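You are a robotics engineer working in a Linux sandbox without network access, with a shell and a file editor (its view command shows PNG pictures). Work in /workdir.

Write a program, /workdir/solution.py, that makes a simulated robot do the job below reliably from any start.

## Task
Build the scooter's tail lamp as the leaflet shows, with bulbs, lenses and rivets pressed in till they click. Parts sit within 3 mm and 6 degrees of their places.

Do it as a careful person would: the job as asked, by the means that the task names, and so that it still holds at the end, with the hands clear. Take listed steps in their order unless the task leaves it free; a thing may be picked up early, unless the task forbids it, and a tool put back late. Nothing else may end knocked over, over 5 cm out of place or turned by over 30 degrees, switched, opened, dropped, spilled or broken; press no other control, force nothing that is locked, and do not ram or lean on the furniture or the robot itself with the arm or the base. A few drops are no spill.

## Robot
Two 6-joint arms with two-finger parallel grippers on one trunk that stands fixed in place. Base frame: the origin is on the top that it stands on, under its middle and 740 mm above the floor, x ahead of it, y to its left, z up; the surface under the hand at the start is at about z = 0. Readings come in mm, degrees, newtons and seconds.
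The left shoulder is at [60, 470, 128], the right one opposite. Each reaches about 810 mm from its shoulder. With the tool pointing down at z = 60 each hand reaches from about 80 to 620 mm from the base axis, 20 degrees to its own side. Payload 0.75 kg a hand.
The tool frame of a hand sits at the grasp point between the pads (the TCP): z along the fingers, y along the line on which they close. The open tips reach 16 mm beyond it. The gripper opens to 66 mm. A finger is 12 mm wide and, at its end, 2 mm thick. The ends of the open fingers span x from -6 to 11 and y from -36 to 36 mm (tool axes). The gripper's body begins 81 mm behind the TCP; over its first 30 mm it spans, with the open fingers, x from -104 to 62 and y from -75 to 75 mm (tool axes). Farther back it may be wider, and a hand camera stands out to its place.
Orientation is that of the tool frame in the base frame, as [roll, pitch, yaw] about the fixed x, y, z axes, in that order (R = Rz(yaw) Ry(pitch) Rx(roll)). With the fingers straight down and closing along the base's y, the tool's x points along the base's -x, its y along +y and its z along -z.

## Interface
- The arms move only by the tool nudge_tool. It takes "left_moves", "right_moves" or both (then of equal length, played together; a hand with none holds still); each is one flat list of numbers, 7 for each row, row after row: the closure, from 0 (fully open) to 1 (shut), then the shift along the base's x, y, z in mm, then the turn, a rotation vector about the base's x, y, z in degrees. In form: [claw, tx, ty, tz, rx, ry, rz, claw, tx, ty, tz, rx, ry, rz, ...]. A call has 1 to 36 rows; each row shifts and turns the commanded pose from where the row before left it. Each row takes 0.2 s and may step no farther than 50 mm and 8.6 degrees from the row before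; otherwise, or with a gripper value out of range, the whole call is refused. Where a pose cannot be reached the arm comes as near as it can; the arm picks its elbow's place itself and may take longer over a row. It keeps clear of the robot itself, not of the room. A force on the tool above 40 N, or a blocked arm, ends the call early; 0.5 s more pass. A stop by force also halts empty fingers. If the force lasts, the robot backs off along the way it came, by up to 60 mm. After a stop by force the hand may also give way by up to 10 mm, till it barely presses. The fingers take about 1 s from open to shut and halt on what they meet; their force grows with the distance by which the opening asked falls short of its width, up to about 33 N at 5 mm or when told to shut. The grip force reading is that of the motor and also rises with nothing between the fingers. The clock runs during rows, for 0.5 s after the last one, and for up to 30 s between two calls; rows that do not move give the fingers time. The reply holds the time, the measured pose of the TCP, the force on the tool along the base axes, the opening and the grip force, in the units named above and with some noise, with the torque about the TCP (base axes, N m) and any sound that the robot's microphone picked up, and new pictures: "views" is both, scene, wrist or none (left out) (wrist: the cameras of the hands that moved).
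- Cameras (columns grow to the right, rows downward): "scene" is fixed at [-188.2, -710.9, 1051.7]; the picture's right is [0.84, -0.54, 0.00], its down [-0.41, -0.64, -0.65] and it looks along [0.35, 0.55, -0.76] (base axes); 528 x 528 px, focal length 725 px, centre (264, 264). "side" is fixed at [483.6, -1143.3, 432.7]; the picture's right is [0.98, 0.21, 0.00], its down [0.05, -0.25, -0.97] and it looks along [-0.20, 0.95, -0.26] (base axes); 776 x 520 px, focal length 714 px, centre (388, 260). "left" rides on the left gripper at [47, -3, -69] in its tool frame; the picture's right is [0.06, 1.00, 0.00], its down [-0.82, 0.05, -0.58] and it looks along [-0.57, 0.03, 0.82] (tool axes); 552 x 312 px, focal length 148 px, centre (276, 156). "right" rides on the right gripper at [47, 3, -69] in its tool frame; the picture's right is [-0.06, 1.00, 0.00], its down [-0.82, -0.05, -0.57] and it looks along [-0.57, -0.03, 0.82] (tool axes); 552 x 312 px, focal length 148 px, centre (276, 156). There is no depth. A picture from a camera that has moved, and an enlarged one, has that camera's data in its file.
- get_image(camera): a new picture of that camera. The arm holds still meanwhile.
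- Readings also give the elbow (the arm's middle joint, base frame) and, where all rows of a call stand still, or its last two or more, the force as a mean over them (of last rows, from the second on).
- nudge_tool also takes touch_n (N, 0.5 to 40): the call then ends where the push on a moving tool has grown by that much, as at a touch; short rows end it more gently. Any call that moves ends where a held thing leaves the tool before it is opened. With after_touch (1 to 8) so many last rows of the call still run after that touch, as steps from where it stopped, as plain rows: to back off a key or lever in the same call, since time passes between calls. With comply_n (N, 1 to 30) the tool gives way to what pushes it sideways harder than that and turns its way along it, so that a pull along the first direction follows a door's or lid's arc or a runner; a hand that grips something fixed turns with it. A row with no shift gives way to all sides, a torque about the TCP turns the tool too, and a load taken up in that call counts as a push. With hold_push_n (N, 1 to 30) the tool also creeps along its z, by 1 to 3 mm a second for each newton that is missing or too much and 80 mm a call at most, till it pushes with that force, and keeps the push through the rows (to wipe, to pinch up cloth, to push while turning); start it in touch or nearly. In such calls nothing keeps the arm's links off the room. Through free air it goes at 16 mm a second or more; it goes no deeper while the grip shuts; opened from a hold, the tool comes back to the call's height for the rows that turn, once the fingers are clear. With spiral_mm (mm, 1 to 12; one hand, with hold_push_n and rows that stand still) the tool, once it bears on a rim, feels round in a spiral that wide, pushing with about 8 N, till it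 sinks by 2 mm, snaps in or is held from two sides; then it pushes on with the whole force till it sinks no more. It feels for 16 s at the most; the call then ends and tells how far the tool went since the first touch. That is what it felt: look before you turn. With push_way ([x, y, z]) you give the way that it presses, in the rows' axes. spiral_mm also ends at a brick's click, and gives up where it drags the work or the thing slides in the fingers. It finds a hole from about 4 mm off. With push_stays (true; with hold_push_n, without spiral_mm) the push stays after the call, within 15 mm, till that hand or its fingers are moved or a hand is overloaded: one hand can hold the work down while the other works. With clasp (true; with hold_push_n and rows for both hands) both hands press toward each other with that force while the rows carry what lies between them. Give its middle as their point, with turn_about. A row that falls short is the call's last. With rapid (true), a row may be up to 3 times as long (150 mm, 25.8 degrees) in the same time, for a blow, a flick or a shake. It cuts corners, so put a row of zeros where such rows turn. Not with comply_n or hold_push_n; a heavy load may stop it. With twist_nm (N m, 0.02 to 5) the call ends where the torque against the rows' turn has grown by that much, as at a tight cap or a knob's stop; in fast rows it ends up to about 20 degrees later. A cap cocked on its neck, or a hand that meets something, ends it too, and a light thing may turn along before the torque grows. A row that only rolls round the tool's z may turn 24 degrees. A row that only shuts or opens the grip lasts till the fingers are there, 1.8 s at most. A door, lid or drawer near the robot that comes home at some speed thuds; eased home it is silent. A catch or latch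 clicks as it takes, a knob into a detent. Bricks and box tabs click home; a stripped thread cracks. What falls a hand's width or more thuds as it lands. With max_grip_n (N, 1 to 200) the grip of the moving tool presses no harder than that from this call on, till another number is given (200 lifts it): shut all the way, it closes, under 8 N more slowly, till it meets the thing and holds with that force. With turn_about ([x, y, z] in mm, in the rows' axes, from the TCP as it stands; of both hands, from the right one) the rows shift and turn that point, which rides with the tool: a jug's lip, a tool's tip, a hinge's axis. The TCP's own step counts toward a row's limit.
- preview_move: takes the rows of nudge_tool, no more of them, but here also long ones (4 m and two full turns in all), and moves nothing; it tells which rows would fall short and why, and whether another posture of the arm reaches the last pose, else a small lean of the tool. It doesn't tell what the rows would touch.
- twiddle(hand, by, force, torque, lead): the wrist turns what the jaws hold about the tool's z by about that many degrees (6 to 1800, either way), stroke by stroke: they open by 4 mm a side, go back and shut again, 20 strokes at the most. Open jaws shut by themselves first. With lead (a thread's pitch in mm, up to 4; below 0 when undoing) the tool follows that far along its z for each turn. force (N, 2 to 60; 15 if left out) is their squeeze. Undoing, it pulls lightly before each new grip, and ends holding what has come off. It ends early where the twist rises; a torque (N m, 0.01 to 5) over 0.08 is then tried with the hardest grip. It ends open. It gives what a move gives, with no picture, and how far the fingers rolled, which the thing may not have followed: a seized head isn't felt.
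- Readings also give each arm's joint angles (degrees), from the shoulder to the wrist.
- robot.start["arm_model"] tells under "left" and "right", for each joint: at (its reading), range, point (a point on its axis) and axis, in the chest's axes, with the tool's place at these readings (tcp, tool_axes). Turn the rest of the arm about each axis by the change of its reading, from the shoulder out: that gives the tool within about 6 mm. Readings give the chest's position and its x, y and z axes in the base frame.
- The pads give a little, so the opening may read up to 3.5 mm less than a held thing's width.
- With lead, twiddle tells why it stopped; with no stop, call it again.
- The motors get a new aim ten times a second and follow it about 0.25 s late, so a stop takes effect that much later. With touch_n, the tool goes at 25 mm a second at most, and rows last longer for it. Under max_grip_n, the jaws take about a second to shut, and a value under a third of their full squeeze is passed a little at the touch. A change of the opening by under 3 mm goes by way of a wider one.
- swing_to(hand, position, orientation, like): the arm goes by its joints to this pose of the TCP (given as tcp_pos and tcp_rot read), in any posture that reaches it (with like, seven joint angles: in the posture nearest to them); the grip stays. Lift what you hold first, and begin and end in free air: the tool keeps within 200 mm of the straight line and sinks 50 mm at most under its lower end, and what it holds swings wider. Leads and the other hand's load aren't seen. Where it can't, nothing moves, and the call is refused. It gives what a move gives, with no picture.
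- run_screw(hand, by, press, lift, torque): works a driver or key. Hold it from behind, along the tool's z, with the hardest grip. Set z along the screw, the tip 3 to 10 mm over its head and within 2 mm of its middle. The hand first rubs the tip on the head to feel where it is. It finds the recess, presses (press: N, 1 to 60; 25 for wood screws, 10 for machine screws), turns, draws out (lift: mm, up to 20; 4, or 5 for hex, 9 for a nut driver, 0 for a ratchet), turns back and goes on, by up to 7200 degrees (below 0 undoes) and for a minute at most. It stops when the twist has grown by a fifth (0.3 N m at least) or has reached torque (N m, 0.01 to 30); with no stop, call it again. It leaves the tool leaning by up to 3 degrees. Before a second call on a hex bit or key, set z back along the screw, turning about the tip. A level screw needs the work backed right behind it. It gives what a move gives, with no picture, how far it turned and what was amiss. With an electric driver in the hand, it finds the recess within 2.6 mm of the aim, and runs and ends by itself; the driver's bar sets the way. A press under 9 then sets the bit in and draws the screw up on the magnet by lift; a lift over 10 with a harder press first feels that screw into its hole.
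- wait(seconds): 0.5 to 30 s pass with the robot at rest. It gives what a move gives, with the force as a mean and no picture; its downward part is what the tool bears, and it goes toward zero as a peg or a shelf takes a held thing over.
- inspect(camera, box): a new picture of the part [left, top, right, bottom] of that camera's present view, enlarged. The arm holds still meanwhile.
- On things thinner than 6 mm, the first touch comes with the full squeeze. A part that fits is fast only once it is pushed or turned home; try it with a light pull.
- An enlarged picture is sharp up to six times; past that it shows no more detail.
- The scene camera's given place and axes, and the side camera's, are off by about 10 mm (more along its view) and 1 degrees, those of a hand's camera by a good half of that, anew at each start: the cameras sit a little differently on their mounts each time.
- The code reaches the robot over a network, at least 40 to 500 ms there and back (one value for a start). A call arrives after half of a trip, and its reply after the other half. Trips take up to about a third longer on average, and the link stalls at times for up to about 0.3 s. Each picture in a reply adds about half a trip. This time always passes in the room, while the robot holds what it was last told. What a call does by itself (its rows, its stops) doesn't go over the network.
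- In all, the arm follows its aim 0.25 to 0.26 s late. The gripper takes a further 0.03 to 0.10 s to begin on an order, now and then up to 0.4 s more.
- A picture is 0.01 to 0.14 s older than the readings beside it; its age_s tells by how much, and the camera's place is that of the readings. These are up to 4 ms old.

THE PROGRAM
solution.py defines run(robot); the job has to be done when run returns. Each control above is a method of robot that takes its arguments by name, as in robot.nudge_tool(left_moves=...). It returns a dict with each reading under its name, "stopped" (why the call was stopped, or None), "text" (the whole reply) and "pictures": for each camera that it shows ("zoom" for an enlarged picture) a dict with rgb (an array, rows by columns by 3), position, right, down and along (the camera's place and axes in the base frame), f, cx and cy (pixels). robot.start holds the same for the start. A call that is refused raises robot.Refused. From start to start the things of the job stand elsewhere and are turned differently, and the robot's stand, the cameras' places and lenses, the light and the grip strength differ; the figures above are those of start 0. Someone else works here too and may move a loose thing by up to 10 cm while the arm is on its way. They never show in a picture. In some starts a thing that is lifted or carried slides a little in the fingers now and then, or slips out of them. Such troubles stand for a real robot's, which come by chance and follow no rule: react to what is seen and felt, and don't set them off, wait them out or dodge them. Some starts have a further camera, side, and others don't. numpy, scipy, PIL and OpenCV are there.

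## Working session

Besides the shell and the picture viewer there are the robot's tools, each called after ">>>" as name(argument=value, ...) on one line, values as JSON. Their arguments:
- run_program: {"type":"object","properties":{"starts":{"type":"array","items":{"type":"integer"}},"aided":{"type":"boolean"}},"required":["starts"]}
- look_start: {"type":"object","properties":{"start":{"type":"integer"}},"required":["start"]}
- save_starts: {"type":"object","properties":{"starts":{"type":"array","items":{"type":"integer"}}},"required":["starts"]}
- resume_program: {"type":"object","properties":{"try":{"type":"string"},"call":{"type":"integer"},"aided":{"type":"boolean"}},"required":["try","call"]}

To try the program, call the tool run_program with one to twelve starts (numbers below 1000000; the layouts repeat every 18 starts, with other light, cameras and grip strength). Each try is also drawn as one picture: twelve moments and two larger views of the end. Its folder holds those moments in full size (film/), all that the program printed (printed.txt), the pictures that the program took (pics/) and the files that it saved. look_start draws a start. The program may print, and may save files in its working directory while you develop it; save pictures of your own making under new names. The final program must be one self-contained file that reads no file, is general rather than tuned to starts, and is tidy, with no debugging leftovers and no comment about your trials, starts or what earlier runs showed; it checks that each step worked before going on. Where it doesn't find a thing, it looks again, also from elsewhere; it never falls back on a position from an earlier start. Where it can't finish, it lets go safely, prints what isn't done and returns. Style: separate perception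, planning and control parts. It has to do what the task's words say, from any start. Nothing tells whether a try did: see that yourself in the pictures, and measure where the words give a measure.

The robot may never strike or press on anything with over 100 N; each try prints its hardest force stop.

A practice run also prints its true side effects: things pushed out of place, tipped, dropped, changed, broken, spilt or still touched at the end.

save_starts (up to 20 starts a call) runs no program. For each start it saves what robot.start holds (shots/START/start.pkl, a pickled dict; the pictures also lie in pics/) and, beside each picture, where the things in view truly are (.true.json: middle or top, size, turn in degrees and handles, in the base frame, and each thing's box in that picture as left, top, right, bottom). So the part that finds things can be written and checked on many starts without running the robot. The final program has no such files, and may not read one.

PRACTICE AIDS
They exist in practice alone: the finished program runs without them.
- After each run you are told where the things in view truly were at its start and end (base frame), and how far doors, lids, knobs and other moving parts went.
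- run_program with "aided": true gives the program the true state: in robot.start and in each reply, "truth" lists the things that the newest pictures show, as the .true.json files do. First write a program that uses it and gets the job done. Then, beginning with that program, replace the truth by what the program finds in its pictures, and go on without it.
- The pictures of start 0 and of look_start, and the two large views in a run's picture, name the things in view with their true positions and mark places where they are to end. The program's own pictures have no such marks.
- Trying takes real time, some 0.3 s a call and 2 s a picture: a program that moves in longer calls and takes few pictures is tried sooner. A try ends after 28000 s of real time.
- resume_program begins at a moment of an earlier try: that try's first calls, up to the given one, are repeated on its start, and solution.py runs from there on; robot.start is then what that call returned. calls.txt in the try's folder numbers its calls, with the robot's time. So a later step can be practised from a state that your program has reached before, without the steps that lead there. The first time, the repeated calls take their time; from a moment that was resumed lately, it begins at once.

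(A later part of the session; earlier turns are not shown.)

```bash
cd /workdir && cat src/e_find.py
```

```text
@dataclass(eq=False)
class Part:
    kind: Kind
    frame: np.ndarray
    place: float = None                          # where along the housing it sits, once it is home
    clicked: bool = False
    tried: list = field(default_factory=list)    # tool poses from which taking it has failed
    refused: list = field(default_factory=list)  # places where it has not clicked

    @property
    def centre(self):
        return carry(self.frame, self.kind.shape.centre)

    @property
    def cloud(self):
        return carry(self.frame, self.kind.shape.cloud)

    @property
    def foot(self):
        return self.cloud[:, 2].min()

    @property
    def top(self):
        return self.cloud[:, 2].max()

    @property
    def lying(self):
        return 45 < tilt_of(self.frame) < 135

    @property
    def bodies(self):
        return [(self.frame, solid) for solid in self.kind.shape.solids]


def likeness(kind, views, frames):
    """From 0 to 1: how well the pictures' edges and colours agree with a part in these poses, one for each."""
    sharp, tinted, total = [], [], 1
    for view, frame in zip(views, frames):
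        eye = carry(inverse(frame), view.eye)
        edges = kind.shape.plain.edges(eye)
        pixels, normals = view.trace(edges, frame)
        normals = normals * max(1.0, 0.35 * view.pixels_per_mm(frame[:3, 3]))
        spots = pixels[:, None] + normals[:, None] * np.linspace(-1, 1, 5)[:, None]
        drops = (sample(view.logs, spots - way[:, None]) - sample(view.logs, spots + way[:, None])
                 for way in (normals, normals[:, ::-1] * (1, -1)))
        across, along = (edge_strength(drop, edges.contrast[:, None]) for drop in drops)
        sharp += list(np.clip((across - 2 * abs(along)).max(1) / 0.08, 0, 1)[view.shows(pixels)])
        tinted += list(view.coloured(carry(frame, kind.shape.skin(eye)), kind.colour))
        total = max(total, len(edges))
    if len(sharp) < 0.35 * total or not tinted:
        return 0.0
    return np.mean(sharp) * min(1.0, np.mean(tinted) / 0.8) * min(1.0, 0.5 + 0.6 * len(sharp) / total)


def spread_of(frame, about, sizes):
    """Nudges of a frame that stand for shifts and turns along the axes of another one."""
    local = inverse(frame) @ about
    return np.array([difference(pose(), local @ nudged(pose(), step / 1000) @ inverse(local)) * 1000
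                     for step in np.diag(sizes)])


class Scan:
    """Slides the parts' outlines over a picture that is laid on the bench."""
    LEVEL, TILE, BORDER, WAYS = 15.0, 48, 190, 12

    def __init__(self, view, area):
        self.view = view
        self.low, high = np.round(area + [[-80], [80]])
        logs, valid = view.plan(self.low, high, self.LEVEL)
        left, top, width, height = cv2.boundingRect(valid.astype(np.uint8))
        crop = np.s_[top:top + max(height, 8), left:left + max(width, 8)]
        self.logs, self.valid, self.low = logs[crop], valid[crop], self.low + (top, left)
        slopes = np.gradient(cv2.GaussianBlur(self.logs, (0, 0), 0.6), axis=(0, 1))
        ways = [edge_strength(slopes[0] * np.cos(turn) + slopes[1] * np.sin(turn), ANY)
                for turn in np.arange(self.WAYS) * np.pi / self.WAYS]
        self.edges = [cv2.dilate(np.clip((ways[k] - 2.5 * ways[k - self.WAYS // 2]) / 0.03, 0, 1), np.ones((3, 3)))
                      for k in range(self.WAYS)]

    def candidates(self, kind, rest):
        """Likely poses of a kind of part that rests in a given way, with their scores."""
        tinted = self.view.has_colour(self.logs, kind.colour) & self.valid
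        reach = norm(carry(rest, kind.shape.cloud)[:, :2]).max()
        solid = cv2.morphologyEx(tinted.astype(np.float32), cv2.MORPH_OPEN, np.ones((2, 2)))
        enough = cv2.boxFilter(solid, -1, (int(1.4 * reach),) * 2, normalize=False) > 0.3 * reach * kind.width
        maps = np.where(self.valid, self.edges + [tinted], 0.45).astype(np.float32)
        maps = np.pad(maps, [(0, 0)] + [(self.BORDER, self.BORDER + self.TILE)] * 2, constant_values=0.45)
        windows = np.lib.stride_tricks.sliding_window_view(maps, (self.TILE,) * 2, axis=(1, 2))
        yaws = np.arange(0, 360 if Part(kind, rest).lying else 180 if kind.oblong else 1, np.clip(250 / reach, 2.5, 15))
        found = []
        for row in range(0, len(enough), self.TILE):
            for column in range(0, enough.shape[1], self.TILE):
                if not enough[row:row + self.TILE, column:column + self.TILE].any():
                    continue
                frames = [flat_pose(*(self.low + (row, column) + self.TILE // 2), 0, yaw) @ rest for yaw in yaws]
                scores = np.array([self._scores(kind.shape.plain, frame, windows) for frame in frames])
                for i, j in peaks_of(np.maximum(scores.max(0) - 0.3, 0), 5, 3):
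                    shift = (i - self.TILE // 2, j - self.TILE // 2, 0)
                    found.append((scores[:, i, j].max(), shifted(frames[scores[:, i, j].argmax()], shift)))
        return found

    def _scores(self, shape, frame, windows):
        eye = self.view.eye

        def laid(points):
            rays = carry(frame, points) - eye
            return eye[:2] + rays[:, :2] * (self.LEVEL - eye[2]) / rays[:, 2:] - self.low

        def mean_of(layers, spots):
            spots = np.clip(np.round(spots).astype(int) + self.BORDER - self.TILE // 2,
                            0, np.array(windows.shape[1:3]) - 1)
            return windows[layers, spots[:, 0], spots[:, 1]].mean(0)

        local_eye = carry(inverse(frame), eye)
        edges = shape.edges(local_eye)
        spots = laid(edges.points)
        along = laid(edges.points + edges.along) - spots
        ways = np.round(np.arctan2(-along[:, 0], along[:, 1]) / np.pi * self.WAYS).astype(int) % self.WAYS
        return mean_of(ways, spots) * np.minimum(mean_of(-1, laid(shape.skin(local_eye))) / 0.8, 1)


class Sighting:
    """A part's likely pose, fitted in each of the distant pictures that show its place."""

    def __init__(self, part, views, least_shown=0.3):
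        self.kind = part.kind
        self.views = [view for view in views if view.shows(view.project(part.cloud)).mean() > least_shown]
        turn = 5 if part.kind.oblong or part.lying else 0.01
        spread = spread_of(part.frame, pose(part.centre), (3, 3, 2, 0.01, 0.01, turn))
        self.fits = [fit_edges(part.kind.shape.plain, [view], part.frame, spread, 4.0) for view in self.views]

    def score(self, hidden_by=()):
        return likeness(self.kind, [view.without(hidden_by) for view in self.views], [fit.frame for fit in self.fits])

    def part(self):
        return Part(self.kind, max(self.fits, key=lambda fit: fit.support * fit.shown).frame)


def find_parts(views, area, known, wanted, fallen=False):
    """The wanted kinds of part, as many of each as the list names, where no known body stands."""
    views = [view.without(known) for view in views]
    scans, ranking = [Scan(view, area) for view in views], []
    for kind, rest in ((kind, rest) for kind in dict.fromkeys(wanted) for rest in kind.rests(fallen)):
        spots = []
        for _, frame in sorted((c for scan in scans for c in scan.candidates(kind, rest)), key=lambda c: -c[0]):
            if len(spots) < 14 and all(norm(frame[:3, 3] - spot) > 8 for spot in spots):
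                spots.append(frame[:3, 3])
                sighting = Sighting(Part(kind, frame), views)
                trust = (0.6 if outside(area, frame[:3, 3]).any() else 1.0) * (0.9 if tilt_of(rest) else 1.0)
                if trust * sighting.score() > 0.4:
                    ranking.append((trust * sighting.score() * kind.shape.size.prod() ** 0.17, sighting))
    parts, bodies = [], []
    for _, sighting in sorted(ranking, key=lambda entry: -entry[0]):
        if sighting.score(bodies) > 0.4:
            needed = sum(part.kind is sighting.kind for part in parts) < wanted.count(sighting.kind)
            if needed:
                parts.append(sighting.part())
            if needed or sighting.score() > 0.65:
                bodies += sighting.part().bodies
    return parts


def has_gone(part, views, others):
    """Whether pictures that show a part's place show it empty."""
    sighting = Sighting(part, [view.without(others) for view in views], 0.9)
    return bool(sighting.views) and sighting.score() < 0.25


def find_leaflets(views):
    """The sheets of paper that lean at the far side of the bench, as bodies."""
    paper, lean = ((-0.02, 0.1), (-0.03, 0.16), (-0.4, 0.8)), 27.0
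    low, high = np.array([350, -620]), np.array([760, 620])
    sheets = np.zeros(high - low, np.uint8)
    for view in views:
        logs, valid = view.plan(low, high, 0.0)
        sheets |= valid & view.has_colour(logs, paper)
    sheets = cv2.morphologyEx(sheets, cv2.MORPH_CLOSE, np.ones((7, 7)))
    sheets = cv2.morphologyEx(sheets, cv2.MORPH_OPEN, np.ones((5, 45)))
    bodies = []
    for contour in cv2.findContours(sheets, cv2.RETR_EXTERNAL, cv2.CHAIN_APPROX_SIMPLE)[0]:
        corners = cv2.approxPolyDP(cv2.convexHull(contour), 4, True)[:, 0, ::-1] + low
        sides = [(a, b) for a, b in zip(corners, np.roll(corners, -1, 0)) if (b - a)[1] > 2 * abs(b - a)[0]]
        if cv2.contourArea(contour) < 1200 or not sides:
            continue
        a, b = max(sides, key=lambda side: norm(side[1] - side[0]))
        half = norm(b - a) / 2
        frame = (flat_pose(*(a + b) / 2, 0, np.degrees(np.arctan2(a[0] - b[0], b[1] - a[1])))
                 @ pose((-3, 0, 0), rot((0, lean, 0))))
        face = carry(frame, [(0, y, z) for y in np.linspace(-half, half, 30) for z in range(5, 120, 5)])
        if np.concatenate([view.coloured(face, paper) for view in views]).mean() > 0.4:
            bodies.append((frame, prism(1, 0, 305, (29, half + 2), (30, 0))))
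    return bodies


def find_board(views, area):
    """The board for spare bulbs, found by a pair of its black sockets, as bodies."""
    spots = 0
    for view in views:
        logs, valid = view.plan(*np.round(area), 15.0)
        grey = cv2.GaussianBlur(logs.mean(2), (0, 0), 3)
        spots = np.maximum(spots, (cv2.erode(grey, RING) - grey) * valid)
    peaks = peaks_of(cv2.GaussianBlur(spots, (0, 0), 2), 10, 12) + area[0]
    frames = [flat_pose(*(a + b) / 2, 0, np.degrees(np.arctan2(a[0] - b[0], b[1] - a[1])))
              for a, b in itertools.permutations(peaks, 2) if abs(norm(b - a) - 50) < 5]
    best = max((Sighting(Part(BOARD, frame), views) for frame in frames), key=Sighting.score, default=None)
    return best.part().bodies if best and best.score() > 0.5 else []


class PartlyHidden:
    """A shape less those of its edges that other bodies hide."""

    def __init__(self, shape, frame, bodies):
        self.shape = shape
        self.bodies = [(inverse(where) @ frame, solid) for where, solid in bodies
                       if solid.distance(carry(inverse(where) @ frame, shape.bulk)).min() < 50]

    def edges(self, eye):
        edges = self.shape.edges(eye)
        for into, solid in self.bodies:
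            edges = edges[~solid.covers(carry(into, eye), carry(into, edges.points + 0.5 * UP))]
        return edges


def best_fit(shape, view, guess, spread, reach, starts, good=0.7):
    """Fit from a guess and, while that is not good, from other starts; one of those has to do clearly better."""
    best = fit_edges(shape, [view], guess, spread, reach)
    for start in starts:
        if best.support > good:
            break
        fit = fit_edges(shape, [view], guess, spread, reach, start)
        if fit.support * min(1, fit.shown / 0.3) > best.support + 0.07:
            best = fit
    return best


def with_blade(shape, view, frame, spread, trust=0.0):
    """Fit a bulb in every turn about its own axis; the given turn counts for so much more than the others."""
    spread = np.vstack([spread, (0, 0, 0, 0, 0, 10)])
    fits = [fit_edges(shape, [view], frame @ flat_pose(0, 0, 0, turn), spread, 1.2) for turn in range(0, 180, 15)]
    return max(fits, key=lambda fit: fit.support + trust * (fit is fits[0]))


def play_of(part, across, up):
    """How unsure the pose of a loose part is, given how unsure its position is."""
    tilt, turn = 6 if part.lying or part.foot > 20 else 0.01, 5 if part.lying or part.kind.oblong else 0.01
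    return spread_of(part.frame, pose(part.centre), (across, across, up, tilt, tilt, turn))


def fit_loose(part, view, bodies, level, shifts=()):
    """Fit a loose part from its supposed pose, on the bench's top if the picture allows that."""
    shape = PartlyHidden(part.kind.shape.plain, part.frame, bodies)
    fit = best_fit(shape, view, part.frame, play_of(part, 5, 4), 5.0, [shifted(part.frame, shift) for shift in shifts])
    seen = Part(part.kind, fit.frame)
    if seen.foot > level + 5:
        return fit
    sight = seen.centre - view.eye
    guess = shifted(fit.frame, sight * (level - seen.foot) / sight[2])
    standing = fit_edges(shape, [view], guess, play_of(part, 3, 0.5), 2.0)
    return standing if standing.support > fit.support - 0.03 else fit


def other_rests(part, view, foot):
    """The part in each way of resting, where the picture would show it in the same place."""
    for rest in (Part(part.kind, frame) for frame in part.kind.rests()):
        sight = part.centre - view.eye
        spot = view.eye + sight * (foot + rest.centre[2] - view.eye[2]) / sight[2]
        for yaw in range(0, 360 if rest.lying else 1, 30):
            yield Part(part.kind, flat_pose(*spot[:2], foot, yaw_of(part.frame) + yaw) @ rest.frame)


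def locate(part, view, bodies, level):
    """A loose part's pose in a close picture, or None if it is not there. The level is that of the bench's top."""
    kind, shifts = part.kind, [(0, 0, 8), (6, 0, 0), (-6, 0, 0), (0, 6, 0), (0, -6, 0)]

    def merit(fit):
        return fit.support * min(1, fit.shown / 0.5) - 0.1 * (Part(kind, fit.frame).foot > level + 5)

    fit = fit_loose(part, view, bodies, level, shifts)
    if merit(fit) < 0.7:
        rough = [fit_loose(other, view, bodies, level) for other in other_rests(Part(kind, fit.frame), view, part.foot)]
        other = max((fit_loose(Part(kind, other.frame), view, bodies, level, shifts)
                     for other in sorted(rough, key=merit)[-4:]), key=merit)
        fit = other if merit(other) > max(0.6, merit(fit) + 0.15) else fit
    if fit.support < 0.5 or fit.shown < 0.3 or likeness(kind, [view], [fit.frame]) < 0.15:
        return None
    if kind.shape.plain is not kind.shape:
        fit = with_blade(kind.shape, view, fit.frame, play_of(Part(kind, fit.frame), 3, 0.5))
    return fit.frame


def locate_in_hand(kind, view, held):
    """A part's pose in the tool's frame. It may have slid along the pads or swung between them."""
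    guess, pad = view.tool @ held, view.tool @ pose(Hand.PAD)
    spread = spread_of(guess, pad, (3, 0.6, 3, 1, 6, 1))
    slides = [(x, 0, z, 0, swing, 0) for swing in (0, 14, -14) for x in (0, 5, -5) for z in (0, 5, 10, -5)]
    starts = [nudged(pad, np.array(slide, float)) @ inverse(pad) @ guess for slide in slides[1:]]
    fit = best_fit(kind.shape.plain, view, guess, spread, 3.0, starts)
    if fit.support < 0.45:
        return None
    if kind.shape.plain is not kind.shape:
        fit = with_blade(kind.shape, view, fit.frame, spread, trust=0.07)
    return inverse(view.tool) @ fit.frame


def sits_at(part, view, bodies):
    """Whether a picture shows a part in the pose in which it is taken to be."""
    shape = PartlyHidden(part.kind.shape.plain, part.frame, bodies)
    fit = fit_edges(shape, [view], part.frame, (1.5, 1.5, 1.5, 1.5, 1.5, 1.5), 2.5)
    off, sight = Part(part.kind, fit.frame).centre - part.centre, part.centre - view.eye
    return (fit.support > 0.45 and norm(np.cross(off, unit(sight))) < 3
            and abs(off @ unit(sight)) < 2 + norm(sight) / 50 and norm(difference(part.frame, fit.frame)[3:]) < 6)
```

```bash
cd /workdir && cat src/f_plan.py
```

```text
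# =============================================================================
# Planning
# =============================================================================

CLEAR_HEIGHT = 58.0     # above every loose part


def gaps_to(bodies, points, enough):
    """The distance from some points to each body that may be nearer than enough."""
    low, high, gaps = points.min(0), points.max(0), []
    for frame, solid in bodies:
        centre = carry(frame, solid.centre)
        if norm(np.clip(centre, low, high) - centre) < solid.radius + enough:
            near = points[norm(points - centre) < solid.radius + enough]
            gaps.append(solid.distance(carry(inverse(frame), near)).min(initial=enough))
    return np.array(gaps)


class Bench:
    """What stands where, and how much room a hand has."""

    def __init__(self, housing, arms):
        self.housing = housing
        self.area = np.array([(0, -335), (600, 425)]) + (0, housing[1, 3])     # this job's share of the bench
        self.parts = []
        self.leaflets = []
        self.board = []
        self.levels = [housing[2, 3]]       # where the bench's top has been seen
        self.robot = [(pose(), solid) for solid in (prism(50, 0, 45), prism(38, 0, 130, at=(-8, 0)),
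                                                    prism(30, 0, 600, at=(-40, 0)))]
        self.robot += [(flat_pose(*arm.links.shoulder[:2]), solid) for arm in arms
                       for solid in (prism(108, 0, 12), Solid([(84, 0), (68, 78)]), prism(50, 0, 165))]
        self.fixed = self.robot + [(housing, solid) for solid in HOUSING.solids]

    @property
    def level(self):
        return np.median(self.levels)

    def seat(self, kind, place):
        return self.housing @ pose((place, 0, kind.seat))

    def is_at(self, part, place):
        """Whether a part, as it was last seen, is in that seat."""
        off, kind = inverse(self.seat(part.kind, place)) @ part.frame, part.kind
        turn = wrap(yaw_of(off), kind.period) if kind.oblong else 0.0
        return norm(off[:3, 3] * (1, 1, 0.6)) < 3 and tilt_of(off) < 5 and abs(turn) < 5

    def next_kind(self):
        return next((kind for kind in ORDER if self.free_places(kind)), None)

    def loose(self, kind):
        return [part for part in self.parts if part.kind is kind and part.place is None]

    def free_places(self, kind):
        taken = [part.place for part in self.parts if part.kind is kind]
        return [place for place in kind.places if place not in taken]

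    def missing(self):
        return [kind for kind in ORDER
                for _ in range(len(kind.places) - sum(part.kind is kind for part in self.parts))]

    def part_bodies(self, but=None):
        return [body for part in self.parts if part is not but for body in part.bodies]

    def bodies(self, but=None):
        return self.fixed + self.leaflets + self.part_bodies(but)

    def room(self, points, but=None, enough=12.0):
        """The distance from some points to the bench's top and to each thing, as far as it matters."""
        floor = min(self.level, but.foot) if but else self.level
        bodies = self.bodies(but) + self.board
        return np.r_[min(enough, 2 * (points[:, 2].min() - floor)), gaps_to(bodies, points, enough)]

    def nearness_to_robot(self, points):
        """From 0, if the points are well away from the robot's own body, to 1."""
        return 1 - gaps_to(self.robot, points, 50.0).min(initial=50.0) / 50

    def trespass(self, points):
        """How far low points reach in among the neighbouring jobs' things."""
        return outside(self.area, points[points[:, 2] < 90])[:, 1].max(initial=0)


@dataclass
class Grasp:
    arm: Arm
    hold: np.ndarray      # the tool's pose in the part's frame
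    width: float          # of what lies between the fingers
    opening: float
    cost: float
    goal: np.ndarray = None


def posture_cost(arm, tool):
    """How awkward a tool pose is for an arm; infinite if it is out of reach."""
    margin, q = arm.links.margin(tool), arm.links.solve(tool)
    if abs(tool[2, 1]) > 0.6 or margin < 3 or arm.links.margin(shifted(tool, 45 * UP)) < 0:
        return np.inf
    return (max(0, 25 - margin) / 12) ** 2 + (q[3] / 40) ** 2 + (q[5] / 110) ** 2 + (tool[2, 1] / 0.1) ** 2


def crowding_cost(bench, tool, opening, but):
    """How cramped a hand is; infinite if something is in its way."""
    points = carry(tool, HAND.points(opening))
    room = bench.room(points, but)
    if room.min() < -0.5:
        return np.inf
    return ((12 / np.maximum(room, 1) - 1 + 12 * np.maximum(1 - room, 0)).sum() + bench.trespass(points) / 8
            + 10 * bench.nearness_to_robot(carry(tool, HAND.span)))


def pose_cost(bench, arm, tool, opening, but):
    cost = posture_cost(arm, tool)
    return cost + crowding_cost(bench, tool, opening, but) if cost < np.inf else cost


def holds_on(part, cramped):
    """Ways to hold a part as it stands or lies: tool poses in its frame, each with its awkwardness."""
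    kind, tilt, foot = part.kind, tilt_of(part.frame), part.foot
    yaws = np.arange(0, 360, 180 if kind.oblong else 5 if cramped else 15)
    slides = {0.0: 0.0}
    if kind.oblong or cramped:
        slides.update({side * 0.16 * kind.shape.size[0]: 2.0 for side in (1, -1)})
    if tilt < 45:
        leans = {lean: ((lean - 10) / 14) ** 2 for lean in range(-40 if cramped else -20, 41, 10)}
    elif tilt < 135:
        if kind.oblong and abs(part.frame[2, 1]) > 0.5:
            return
        yaws = np.degrees(np.arctan2(part.frame[2, 1], part.frame[2, 0])) + np.array([0, 180])
        leans = {side * lean: 4.0 - 2 * side for lean in (24, 30, 36, 42, 48, 54, 60, 66, 80, 90, 100) for side in (1, -1)}
    else:
        leans = {side * lean: 2.0 for lean in range(128, 165, 6) for side in (1, -1)}
    for lean, slide, yaw in itertools.product(leans, slides, yaws):
        angle = np.radians(abs(lean))
        height = kind.tips_at + 7 * np.cos(angle) + 5 * np.sin(angle)
        if abs(lean) > 70:
            height = kind.shape.solids[0].centre[2]
        pad = flat_pose(0, 0, height, yaw) @ pose((slide if kind.oblong else np.clip(slide, -3, 3), 0, 0),
                                                  hand_rotation(0, lean))
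        if not kind.oblong and slide * lean > 0:
            continue
        tool = part.frame @ pad @ pose(-Hand.PAD)
        short = foot + 2.0 - carry(tool, HAND.finger[:10])[:, 2].min()
        yield inverse(part.frame) @ shifted(tool, max(0, short) * UP), leans[lean] + slides[slide]


def end_holds(part):
    """Ways to hold a lying part by its two ends, where there is no room beside it."""
    axis = part.frame[:3, 2]
    yaw = np.degrees(np.arctan2(axis[1], axis[0]))
    pad = np.r_[part.centre[:2], max(part.centre[2], part.foot + 9.5)]
    return [(inverse(part.frame) @ pose(pad, hand_rotation(yaw + turn, lean)) @ pose(-Hand.PAD), 6 + abs(lean) / 10)
            for turn in (90, -90) for lean in (-45, -35, -20, 0, 20, 35, 45, 55)]


def wall_holds():
    """Ways to pinch the surround by one long wall, where there is no room to span it."""
    return [(pose((0, side * 26.2, 11.5), hand_rotation(yaw, lean)) @ pose(-Hand.PAD), 5 + abs(lean) / 10)
            for side in (1, -1) for yaw in (0, 180) for lean in (0, 15, 30)]


def feasible(bench, arms, part, holds, width):
    """Those holds that an arm can take where the part is now, as grasps."""
    grasps = []
    for hold, cost in holds:
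        tool = part.frame @ hold
        postures = [posture_cost(arm, tool) for arm in arms]
        if min(postures) < np.inf:
            crowding, opening = min((crowding_cost(bench, tool, opening, part) + 24 / (opening - width), opening)
                                    for opening in np.minimum(width + np.array([14, 7]), Arm.OPENING))
            cost += crowding + 6 * sum(norm(difference(tool, failed)[3:]) < 25 for failed in part.tried)
            grasps += [Grasp(arm, hold, width, opening, cost + posture) for arm, posture in zip(arms, postures)]
    return [grasp for grasp in grasps if grasp.cost < np.inf]


def grasps_of(bench, arms, part):
    grasps = feasible(bench, arms, part, holds_on(part, False), part.kind.width)
    if all(grasp.cost > 18 for grasp in grasps):
        grasps = feasible(bench, arms, part, holds_on(part, True), part.kind.width)
    if part.lying:
        grasps += feasible(bench, arms, part, end_holds(part), part.kind.shape.size[2])
    if not grasps and part.kind is SURROUND and tilt_of(part.frame) < 45:
        grasps = feasible(bench, arms, part, wall_holds(), 4.2)
    return grasps


def turns_of(kind, goal, seated):
    """A goal, in each turn about its own axis in which a part may end up there."""
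    step = kind.period if kind.period and (seated or kind.oblong) else 15
    return [goal @ flat_pose(0, 0, 0, turn) for turn in np.arange(0, 360, step)]


def plan_grasp(bench, part, grasps, goals, seated=True):
    """The handiest of these grasps that can take a part to each of some goals, or None."""
    best, known = None, {}

    def put_cost(grasp, frame):
        key = grasp.arm.side, tuple(np.round(frame @ grasp.hold, 2).ravel())
        if key not in known:
            known[key] = pose_cost(bench, grasp.arm, frame @ grasp.hold, grasp.width + 6, part)
        return known[key]

    turns = [turns_of(part.kind, goal, seated) for goal in goals]
    for grasp in sorted(grasps, key=lambda g: g.cost):
        if best and grasp.cost > best.cost:
            break
        puts = [min(frames, key=lambda frame: put_cost(grasp, frame)) for frames in turns]
        cost = grasp.cost + sum(put_cost(grasp, frame) for frame in puts)
        if cost < (best.cost if best else np.inf):
            best = replace(grasp, cost=cost, goal=puts[0])
    return best


def free_spots(bench, part):
    """Poses for a part on a clear piece of the bench, where the arms reach well.

    One that is upside down is righted by way of its side, onto which a round one sinks by itself.
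    """
    tilt, middle = tilt_of(part.frame), bench.housing[:2, 3] * (1, 0)
    tip = 0 if tilt < 45 else 90 if tilt < 135 or part.kind.oblong else 102
    spots = [np.array([x, y]) for x in range(130, 441, 30) for y in range(-150, 151, 30)]
    for gap in (45.0, 25.0, 10.0):
        for x, y in sorted(spots, key=lambda spot: norm((spot - middle) * (0.5, 1))):
            for yaw in range(0, 360, 30) if tip else (90,):
                frame = flat_pose(x, y, bench.level, yaw) @ part.kind.resting(tip, on_end=tip > 0)
                if bench.room(carry(frame, part.kind.shape.bulk), part, gap)[1:].min(initial=gap) >= gap:
                    yield frame


def plan_shift(bench, arms, part, grasps, seat):
    """The handiest way to put a part down elsewhere, so that it can be taken to its seat from there."""
    plans = []
    for spot in itertools.islice(free_spots(bench, part), 48):
        grasp, moved = plan_grasp(bench, part, grasps, [spot], False), replace(part, frame=spot, tried=[])
        if grasp:
            later = copy.copy(bench)
            later.parts = [moved if other is part else other for other in bench.parts]
            onward = plan_grasp(later, moved, grasps_of(later, arms, moved), [seat])
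            plans.append((grasp.cost + (onward.cost if onward else 100), grasp))
        if sum(cost < 100 for cost, _ in plans) > 3:
            break
    return min(plans, key=lambda plan: plan[0])[1] if plans else None


def plan_put(bench, arm, part, held, goal, width, seated):
    """The turn of a goal that suits a part as it really lies in the hand, or None."""
    goals = turns_of(part.kind, goal, seated)
    costs = [pose_cost(bench, arm, shifted(turned, 2.5 * UP) @ inverse(held), width + 4, part) for turned in goals]
    return goals[np.argmin(costs)] if min(costs) < np.inf else None


def choose_part(bench, arms, kind):
    """Which loose part goes next, and to which place; twins are shared out so that both go easily."""
    parts, places = bench.loose(kind), bench.free_places(kind)
    if len(places) == 1:
        return parts[0], places[0]
    costs = {}
    for part in parts:
        grasps = grasps_of(bench, arms, part)
        for place in places:
            grasp = plan_grasp(bench, part, grasps, [bench.seat(kind, place)])
            in_the_way = norm((part.centre - bench.seat(kind, place)[:3, 3])[:2]) < 25
            costs[part, place] = (grasp.cost if grasp else 100) + 400 * part.refused.count(place) - 200 * in_the_way
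    sharings = [list(zip(parts, order)) for order in itertools.permutations(places)]
    return min(min(sharings, key=lambda pairs: sum(costs[pair] for pair in pairs)), key=costs.get)


def raised(tool, points, height):
    """A tool pose, lifted till the points that ride with it are all above a height."""
    return shifted(tool, max(0.0, height - carry(tool, points)[:, 2].min()) * UP)


def raised_clear(bench, tool, points, height, but=None):
    """A raised tool pose in which no part is next to the points, nor between the fingers."""
    points = np.vstack([points, *HAND.fingers(0)])
    tool = raised(tool, points, height)
    while gaps_to(bench.part_bodies(but), carry(tool, points), 8.0).min(initial=8.0) < 8:
        tool = shifted(tool, 5 * UP)
    return tool


def plan_route(bench, arm, goal, points, but=None):
    """Tool poses that lead up, across and down to a goal, as low as is safe."""
    start, routes = arm.tool, []
    sweep = norm((carry(goal, points) - carry(start, points))[:, :2]).max()
    for height in ((0.0,) if sweep < 25 else ()) + (CLEAR_HEIGHT, 75, 100, 140, 200):
        ends = [raised(tool, points, height) for tool in (start, goal)]
        clouds = [carry(arm.links.forward(q), points) for q in arm.links.line(*ends, 14.0, 8.0)]
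        room = min(bench.room(cloud, but, 15.0).min() - min(bench.trespass(cloud), 8.0) for cloud in clouds)
        beyond_reach = max(0.0, -min(arm.links.margin(end) for end in ends) - 6)
        routes.append((room - 2 * beyond_reach, ends + [goal]))
        if routes[-1][0] > min(14.0, 2 + sweep / 5):
            break
    return max(routes, key=lambda route: route[0])[1]


def plan_view(bench, camera, spot, distance=330.0, yaw=0.0):
    """A tool pose from which a camera looks down on a spot as steeply as it can, and its slant."""
    arm, target = camera.arm, np.r_[spot[:2], 0.0]
    axis = unit(np.cross(target - arm.links.shoulder, UP))
    for slant in range(0, 55, 3):
        tool = camera.watching(target, distance, rot(axis * slant) @ hand_rotation(yaw, -6), ahead=6)
        if arm.links.margin(tool) > 3 and bench.room(carry(tool, HAND.points(Arm.OPENING)), None, 25.0).min() > 20:
            return tool, slant
    return None, np.inf
```

```bash
cd /workdir && cat src/g_job.py
```

```text
# =============================================================================
# The job
# =============================================================================

class Setback(Exception):
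    """A step has not worked and may be tried again."""


class GiveUp(Exception):
    """The job cannot be finished."""


@dataclass
class Load:
    """A part in a hand."""
    arm: Arm
    part: Part
    held: np.ndarray      # its pose in the tool's frame
    width: float

    @property
    def frame(self):
        return self.arm.tool @ self.held

    @property
    def gripped(self):
        return self.width - 5 < self.arm.width < self.width + 2.5 and self.arm.width > 1

    def tool_for(self, frame, lift=0.0):
        return shifted(frame, lift * UP) @ inverse(self.held)


class Job:
    # Distance, yaw, lean and roll of the left hand for its looks at the housing; the right one mirrors them.
    HOUSING_LOOKS = ((260, 0, 5, -12), (200, -30, 15, 0), (220, -60, 12, 0), (200, -125, 5, 12),
                     (190, -180, 10, 15), (150, -10, 28, 0), (200, 45, 0, -10), (290, 0, 5, -35),
                     (140, 0, 0, -5), (180, 0, -22, -15))
    SURVEY = np.array([(510, -260), (370, -260), (230, -260), (90, -260), (90, 0), (230, 0), (370, 0), (510, 0),
                       (90, 260), (230, 260), (370, 260), (510, 260), (510, 80)], float)

    def __init__(self, robot):
        self.robot = robot
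        self.arms = [Arm(robot, side) for side in ("left", "right")]
        self.cameras = {arm: HandCamera(robot, arm) for arm in self.arms}
        self.bench = None
        self.working = None       # the arm that is out over the bench
        self.load = None
        self.last_seen = {}       # for a kind of part that has gone missing
        self.decoys = []          # sightings that a close look did not bear out
        self.knocks = 0

    def run(self):
        self.attempt(self.calibrate)
        self.attempt(self.survey)
        for _ in range(40):
            self.heed_pops()
            if not self.bench.next_kind():
                self.attempt(self.check_lamp)
            kind = self.bench.next_kind()
            if not kind:
                return
            self.attempt(self.fit_one, kind)
        raise GiveUp("the parts do not stay in their places")

    def attempt(self, step, *arguments):
        """Do a step, again and again if there are setbacks."""
        for _ in range(10):
            try:
                self.recover()
                return step(*arguments)
            except (Setback, Stopped) as trouble:
                print(f"Setback: {trouble}")
                self.knocks += isinstance(trouble, Stopped) and (not self.load or self.load.gripped)
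            if self.knocks > 3:
                raise GiveUp("the arm keeps meeting something")
        raise GiveUp("a step has failed ten times over")

    def undone(self):
        """What is left of the job, in words."""
        if not self.bench:
            return ["no part fitted"]
        return ([f"{kind.name} not fitted" for kind in ORDER for _ in self.bench.free_places(kind)]
                + [f"{part.kind.name} in place, but no click heard" for part in self.bench.parts
                   if part.place is not None and part.kind.clicks and not part.clicked])

    # ---- moving about -------------------------------------------------------

    @staticmethod
    def parking(arm):
        return pose((280, 430 * arm.sign, 230), hand_rotation(0))

    def use(self, arm):
        """One arm at a time is out over the bench."""
        if self.working is not arm:
            self.park()
        self.working = arm

    def riding_points(self, opening):
        """Points on the hand and on what it holds, in the tool's frame."""
        held = [carry(self.load.held, self.load.part.kind.shape.bulk)] if self.load else []
        return np.vstack([HAND.points(opening), *held])

    def travel(self, arm, goal, opening=None):
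        """Take a hand to a pose, over whatever is in the way."""
        self.use(arm)
        if opening:
            arm.ask_opening(opening)
        points, load = self.riding_points(max(arm.width, opening or 0)), self.load
        first, second, goal = plan_route(self.bench, arm, goal, points, load and load.part)
        arm.move(first, first, second, second, goal, step=25.0 if load else 40.0)

    def park(self):
        if self.working:
            self.travel(self.working, self.parking(self.working), Arm.OPENING)
            self.working = None

    def rise(self, arm, height=CLEAR_HEIGHT):
        """Go straight up, gently at first, till the hand is clear of all parts."""
        start, load = arm.tool, self.load
        clear = raised_clear(self.bench, start, self.riding_points(arm.width), height, load and load.part)
        lift = max(5.0, (clear - start)[2, 3])
        lifts = [step for step in (1.5, 4, 8, 14, 22, 32, 44, 58) if step < lift - 2] + [lift]
        arm.follow([arm.links.solve(shifted(start, step * UP)) for step in lifts])

    # ---- looking ------------------------------------------------------------

    def calibrate(self):
        """Look at the housing from many sides, to learn its pose and each arm's errors."""
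        calibration = Calibration(list(self.cameras.values()))
        for arm in self.arms:
            arm.renew_command()
            arm.move(self.parking(arm))
        for arm, camera in self.cameras.items():
            spots = sorted(self.SURVEY + (40, 0), key=lambda spot: norm(spot - self.SURVEY.mean(0)))
            if calibration.housing is not None:
                spots.insert(0, calibration.housing[:2, 3])
            if not any(self.sight_housing(calibration, camera, spot, self.HOUSING_LOOKS[0]) for spot in spots):
                raise GiveUp("the housing is nowhere to be seen")
            for look in self.HOUSING_LOOKS[1:]:
                self.sight_housing(calibration, camera, calibration.housing[:2, 3], look)
            arm.move(self.parking(arm))
            if calibration.count(camera) < 5:
                raise GiveUp("the housing cannot be seen well enough")
        self.bench = Bench(calibration.housing, self.arms)

    def sight_housing(self, calibration, camera, spot, look):
        arm, (distance, yaw, lean, roll) = camera.arm, look
        tool = camera.watching(np.r_[spot, Housing.RIM], distance, hand_rotation(yaw * arm.sign, lean, roll * arm.sign))
        if arm.links.margin(tool) < 0:
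            return False
        camera.note_given_place(arm.move(tool, views="wrist"))
        if calibration.count(camera):
            view = camera.look(carry(calibration.housing, HOUSING.corners), 25 if calibration.count(camera) < 2 else 6)
        else:
            view = camera.look_wide(1.5)
        fit = find_housing(view, calibration.housing)
        if fit.support > 0.7:
            calibration.add(camera, view, fit)
        return fit.support > 0.7

    def look_down(self, spots, yaw=0.0):
        """Pictures of these spots of the bench, each by the arm that has the better view."""
        views = []
        for spot in np.clip(spots, (60, -340), (520, 340)):
            plans = [(*plan_view(self.bench, camera, spot, yaw=yaw), arm) for arm, camera in self.cameras.items()]
            tool, _, arm = min(plans, key=lambda plan: plan[1] + 8 * (plan[2] is not self.working))
            if tool is not None:
                self.travel(arm, tool, Arm.OPENING)
                views.append(self.cameras[arm].look_wide(2.5))
        return views

    def survey(self):
        views = self.look_down(self.SURVEY)
        self.bench.leaflets = find_leaflets(views)
        self.bench.board = find_board(views, self.bench.area)
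        self.bench.parts += find_parts(views, self.bench.area, self.bench.bodies(), self.bench.missing())

    def search(self, kind):
        """Look for a part, first round where it was last seen, then farther afield, then from other angles."""
        rounds = [(self.SURVEY, 0), (self.SURVEY + (-60, 110), 25), (self.SURVEY + (60, -110), -25)]
        if kind in self.last_seen:
            spot = self.last_seen[kind][:2]
            rounds.insert(0, (spot + [(-60, 0), (60, 0)], 0))
            rounds.insert(1, (spot + [(-150, -90), (150, -90), (150, 90), (-150, 90)], 0))
        for spots, yaw in rounds:
            views = self.look_down(spots, yaw)
            self.bench.parts = [part for part in self.bench.parts
                                if part.place is not None or not has_gone(part, views, self.bench.bodies(part))]
            decoys = [body for part in self.decoys for body in part.bodies
                      if not yaw and sum(norm(part.centre - other.centre) < 15 for other in self.decoys) > 1]
            self.bench.parts += find_parts(views, self.bench.area, self.bench.bodies() + decoys,
                                           self.bench.missing(), fallen=True)
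            if self.bench.loose(kind):
                return
        raise GiveUp(f"no {kind.name} is to be seen")

    def lose(self, part):
        self.bench.parts.remove(part)
        self.last_seen[part.kind] = part.centre

    def look_in_hand(self):
        load = self.load
        view = self.cameras[load.arm].look(carry(load.frame, load.part.kind.shape.cloud), 7)
        held = locate_in_hand(load.part.kind, view, load.held)
        if held is not None:
            load.held = held
        elif not load.gripped:
            raise Setback(f"the {load.part.kind.name} is no longer in the hand")

    def check_seated(self, arm, parts):
        """Look whether parts sit where they should; those that do not count as loose again."""
        view = self.cameras[arm].look(np.vstack([part.cloud for part in parts]), 8)
        for part in parts:
            if not sits_at(part, view, self.bench.bodies(part)):
                part.place = None
        return all(part.place is not None for part in parts)

    def check_lamp(self):
        """A last look at the parts that show from outside."""
        arm = self.working or self.arms[0]
        self.travel(arm, plan_view(self.bench, self.cameras[arm], self.bench.housing[:2, 3], 290.0)[0], Arm.OPENING)
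        self.check_seated(arm, [part for part in self.bench.parts if part.kind in ORDER[-4:]])

    def heed_pops(self):
        """After a pop, the part that was nearest to the hand counts as loose again."""
        for arm in self.arms:
            fast = [part for part in self.bench.parts if part.clicked]
            if arm.pops and fast:
                hand = np.vstack([carry(tool, HAND.points(0)) for tool in arm.pops])
                part = min(fast, key=lambda other: gaps_to(other.bodies, hand, 1000.0).min())
                part.place, part.clicked = None, False
            arm.pops.clear()

    # ---- fitting parts ------------------------------------------------------

    def fit_one(self, kind):
        """Fit a part of that kind, or move it to where it can be taken to its seat from."""
        if not self.bench.loose(kind):
            self.search(kind)
        part, place = choose_part(self.bench, self.arms, kind)
        places = [place] + [other for other in self.bench.free_places(kind)
                            if kind.handed and other != place and other not in part.refused]
        grasp, direct = self.approach(part, [self.bench.seat(kind, place) for place in places])
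        if self.bench.is_at(part, place) and part.clicked == kind.clicks:
            part.frame, part.place = self.bench.seat(kind, place), place
            return
        self.take(part, grasp)
        self.rise(grasp.arm, max(CLEAR_HEIGHT, part.foot + kind.shape.size[2]))
        if not direct:
            self.put_down(grasp.goal)
            return
        for place in places * 2:
            clicked = self.insert(self.bench.seat(kind, place)) and kind.clicks
            if clicked == kind.clicks:
                break
            part.refused.append(place)
        part.place, part.clicked = place, clicked
        self.let_go(self.bench.seat(kind, place))
        if not self.check_seated(grasp.arm, [part]):
            raise Setback(f"the {kind.name} does not sit as it should")

    def choose_grasp(self, part, seats):
        """A grasp, and whether it leads straight to the first seat. It serves the other seats too if it can."""
        grasps = grasps_of(self.bench, self.arms, part)
        while True:
            direct = plan_grasp(self.bench, part, grasps, seats) or plan_grasp(self.bench, part, grasps, seats[:1])
            grasp = direct or plan_shift(self.bench, self.arms, part, grasps, seats[0])
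            if not grasp:
                self.lose(part)
                self.decoys.append(part)
                raise Setback(f"there is no way to take the {part.kind.name}")
            self.use(grasp.arm)
            tool = part.frame @ grasp.hold
            if not self.bench.nearness_to_robot(carry(tool, HAND.span)) or grasp.arm.reaches(tool):
                return grasp, direct is not None
            grasps = [other for other in grasps
                      if other.arm is not grasp.arm or norm(difference(other.hold, grasp.hold)[3:]) > 12]

    def approach(self, part, seats):
        """Hover over a part and see just where it is. Gives what choose_grasp gives."""
        view = None
        for looks_left in (3, 2, 1, 0):
            looker = self.working
            grasp, direct = self.choose_grasp(part, seats)
            top = 120.0 if self.bench.trespass(part.cloud) else max(CLEAR_HEIGHT, part.top + 18)
            opening = max(grasp.opening, 45)
            hover = raised_clear(self.bench, part.frame @ grasp.hold, HAND.points(opening), top)
            step = difference(view.tool, hover) if view and looker is grasp.arm else np.full(6, np.inf)
            if norm(step[:3]) < 25 and norm(step[3:]) < 35:
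                break
            self.travel(grasp.arm, hover, opening)
            if looks_left:
                view = self.cameras[grasp.arm].look(part.cloud, 11)
                frame = locate(part, view, self.bench.bodies(part), self.bench.level)
                if frame is None:
                    self.lose(part)
                    self.decoys.append(part)
                    raise Setback(f"the {part.kind.name} is not where it was")
                part.frame = frame
        return grasp, direct

    def take(self, part, grasp):
        arm, tool = grasp.arm, part.frame @ grasp.hold
        above = raised(tool, HAND.points(grasp.opening), max(CLEAR_HEIGHT, part.top + 8))
        arm.ask_opening(grasp.opening)
        arm.move(above, above, above, tool, step=10.0)
        part.tried.append(tool)
        if not arm.settle(tool, Hand.PAD, 2.2):
            raise Setback(f"the fingers do not get down beside the {part.kind.name}")
        arm.set_opening(0)
        held = inverse(arm.tool) @ part.frame
        middle = carry(held, carry(grasp.hold, Hand.PAD))
        self.load = Load(arm, part, shifted(held, (0, -middle[1], 0)), grasp.width)
        if not self.load.gripped:
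            raise Setback(f"the fingers have not closed on the {part.kind.name}")
        part.tried.pop()
        part.clicked = False
        if part.foot < 6:
            self.bench.levels.append(part.foot)

    def insert(self, seat):
        """Bring the held part over its seat and press it home. Tells whether it clicked."""
        load = self.load
        arm, kind = load.arm, load.part.kind
        depth = kind.mouth - kind.seat
        under = [other.top for other in self.bench.parts if other.place is not None
                 and norm((other.frame - seat)[:2, 3]) < kind.shape.size[0] / 2 + 20]
        hover = max([CLEAR_HEIGHT] + [top + 8 for top in under]) - kind.seat

        def height():
            return (load.frame - seat)[2, 3]

        def aim():
            goal = plan_put(self.bench, arm, load.part, load.held, seat, load.width, True)
            if goal is None:
                raise Setback(f"the {kind.name} lies badly in the hand")
            return goal

        for miss in ((0, 0), (0, 0), (1.2, 0), (-1.2, 0), (0, 1.2), (0, -1.2)):
            self.travel(arm, load.tool_for(aim(), hover))
            self.look_in_hand()
            goal = shifted(aim(), (*miss, 0))
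            if norm(difference(arm.tool, load.tool_for(goal, hover))[3:]) > 8:
                self.travel(arm, load.tool_for(goal, hover))
            arm.move(load.tool_for(goal, hover - 3), load.tool_for(goal, depth + 2.5), step=8.0)
            arm.settle(load.tool_for(goal, depth + 2.5), load.held[:3, 3], 1.4)
            arm.sounds.clear()
            arm.move(load.tool_for(goal, depth - 5), step=1.5)
            if height() < depth - 2.5:
                arm.move(load.tool_for(goal), step=3.0)
                if height() < 4 and self.press_home(goal) and height() < 2.5:
                    return arm.clicked
            self.rise(arm, kind.seat + hover)
        raise Setback(f"the {kind.name} does not find its seat")

    def press_home(self, goal):
        """Press the held part down, harder till it clicks, and ease off again."""
        load = self.load
        arm, foot = load.arm, load.held[:3, 3]
        for force in (5.0, 10.0, 15.0) if load.part.kind.clicks else (2.0,):
            arm.press(load.tool_for(goal, min(0.0, (load.frame - goal)[2, 3] - 1)), foot, force / 2, force, force, force)
            if arm.clicked:
                break
        arm.press(arm.tool, foot, force / 2, 0.0, 0.0)
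        return load.gripped

    def put_down(self, spot):
        """Stand or lay the held part on the bench."""
        load = self.load
        self.travel(load.arm, load.tool_for(spot, 25))
        load.arm.move(load.tool_for(spot, 20), load.tool_for(spot, 4), step=6.0)
        load.arm.move(load.tool_for(spot, -2), step=1.0)
        load.arm.press(load.arm.tool, Hand.PAD, 0.0, 0.0)
        self.let_go(spot)

    def let_go(self, frame):
        """Leave the held part in that pose."""
        load, self.load = self.load, None
        load.part.frame = frame
        if load.part.kind.clicks:
            load.arm.pops.clear()       # those were its own
        load.arm.set_opening(load.width + 6)
        self.rise(load.arm, max(CLEAR_HEIGHT, load.part.top + 18))

    def recover(self):
        """After a setback: get the hand empty and clear, and its command known."""
        arm, load = self.working, self.load
        if not arm:
            return
        if load and not load.gripped:
            self.let_go(load.frame)
            self.lose(load.part)
        clear = raised_clear(self.bench, arm.tool, self.riding_points(arm.width), CLEAR_HEIGHT, load and load.part)
        if (clear - arm.tool)[2, 3] > 5 or not arm.command_known:
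            self.rise(arm, 90.0)
        if not arm.command_known:
            arm.renew_command()
        if self.load:
            spots = (plan_put(self.bench, arm, load.part, load.held, spot, load.width, False)
                     for spot in itertools.islice(free_spots(self.bench, load.part), 48))
            self.put_down(next((spot for spot in spots if spot is not None), load.part.frame))


def run(robot):
    job = Job(robot)
    try:
        job.run()
    except (GiveUp, Stopped, robot.Refused) as reason:
        print(f"Cannot finish: {reason}")
    try:
        job.recover()
        job.park()
    except (GiveUp, Setback, Stopped, robot.Refused) as reason:
        print(f"Cannot clear the hands: {reason}")
    undone = job.undone()
    print("Not done: " + "; ".join(undone) if undone else "The tail lamp is built.")
```

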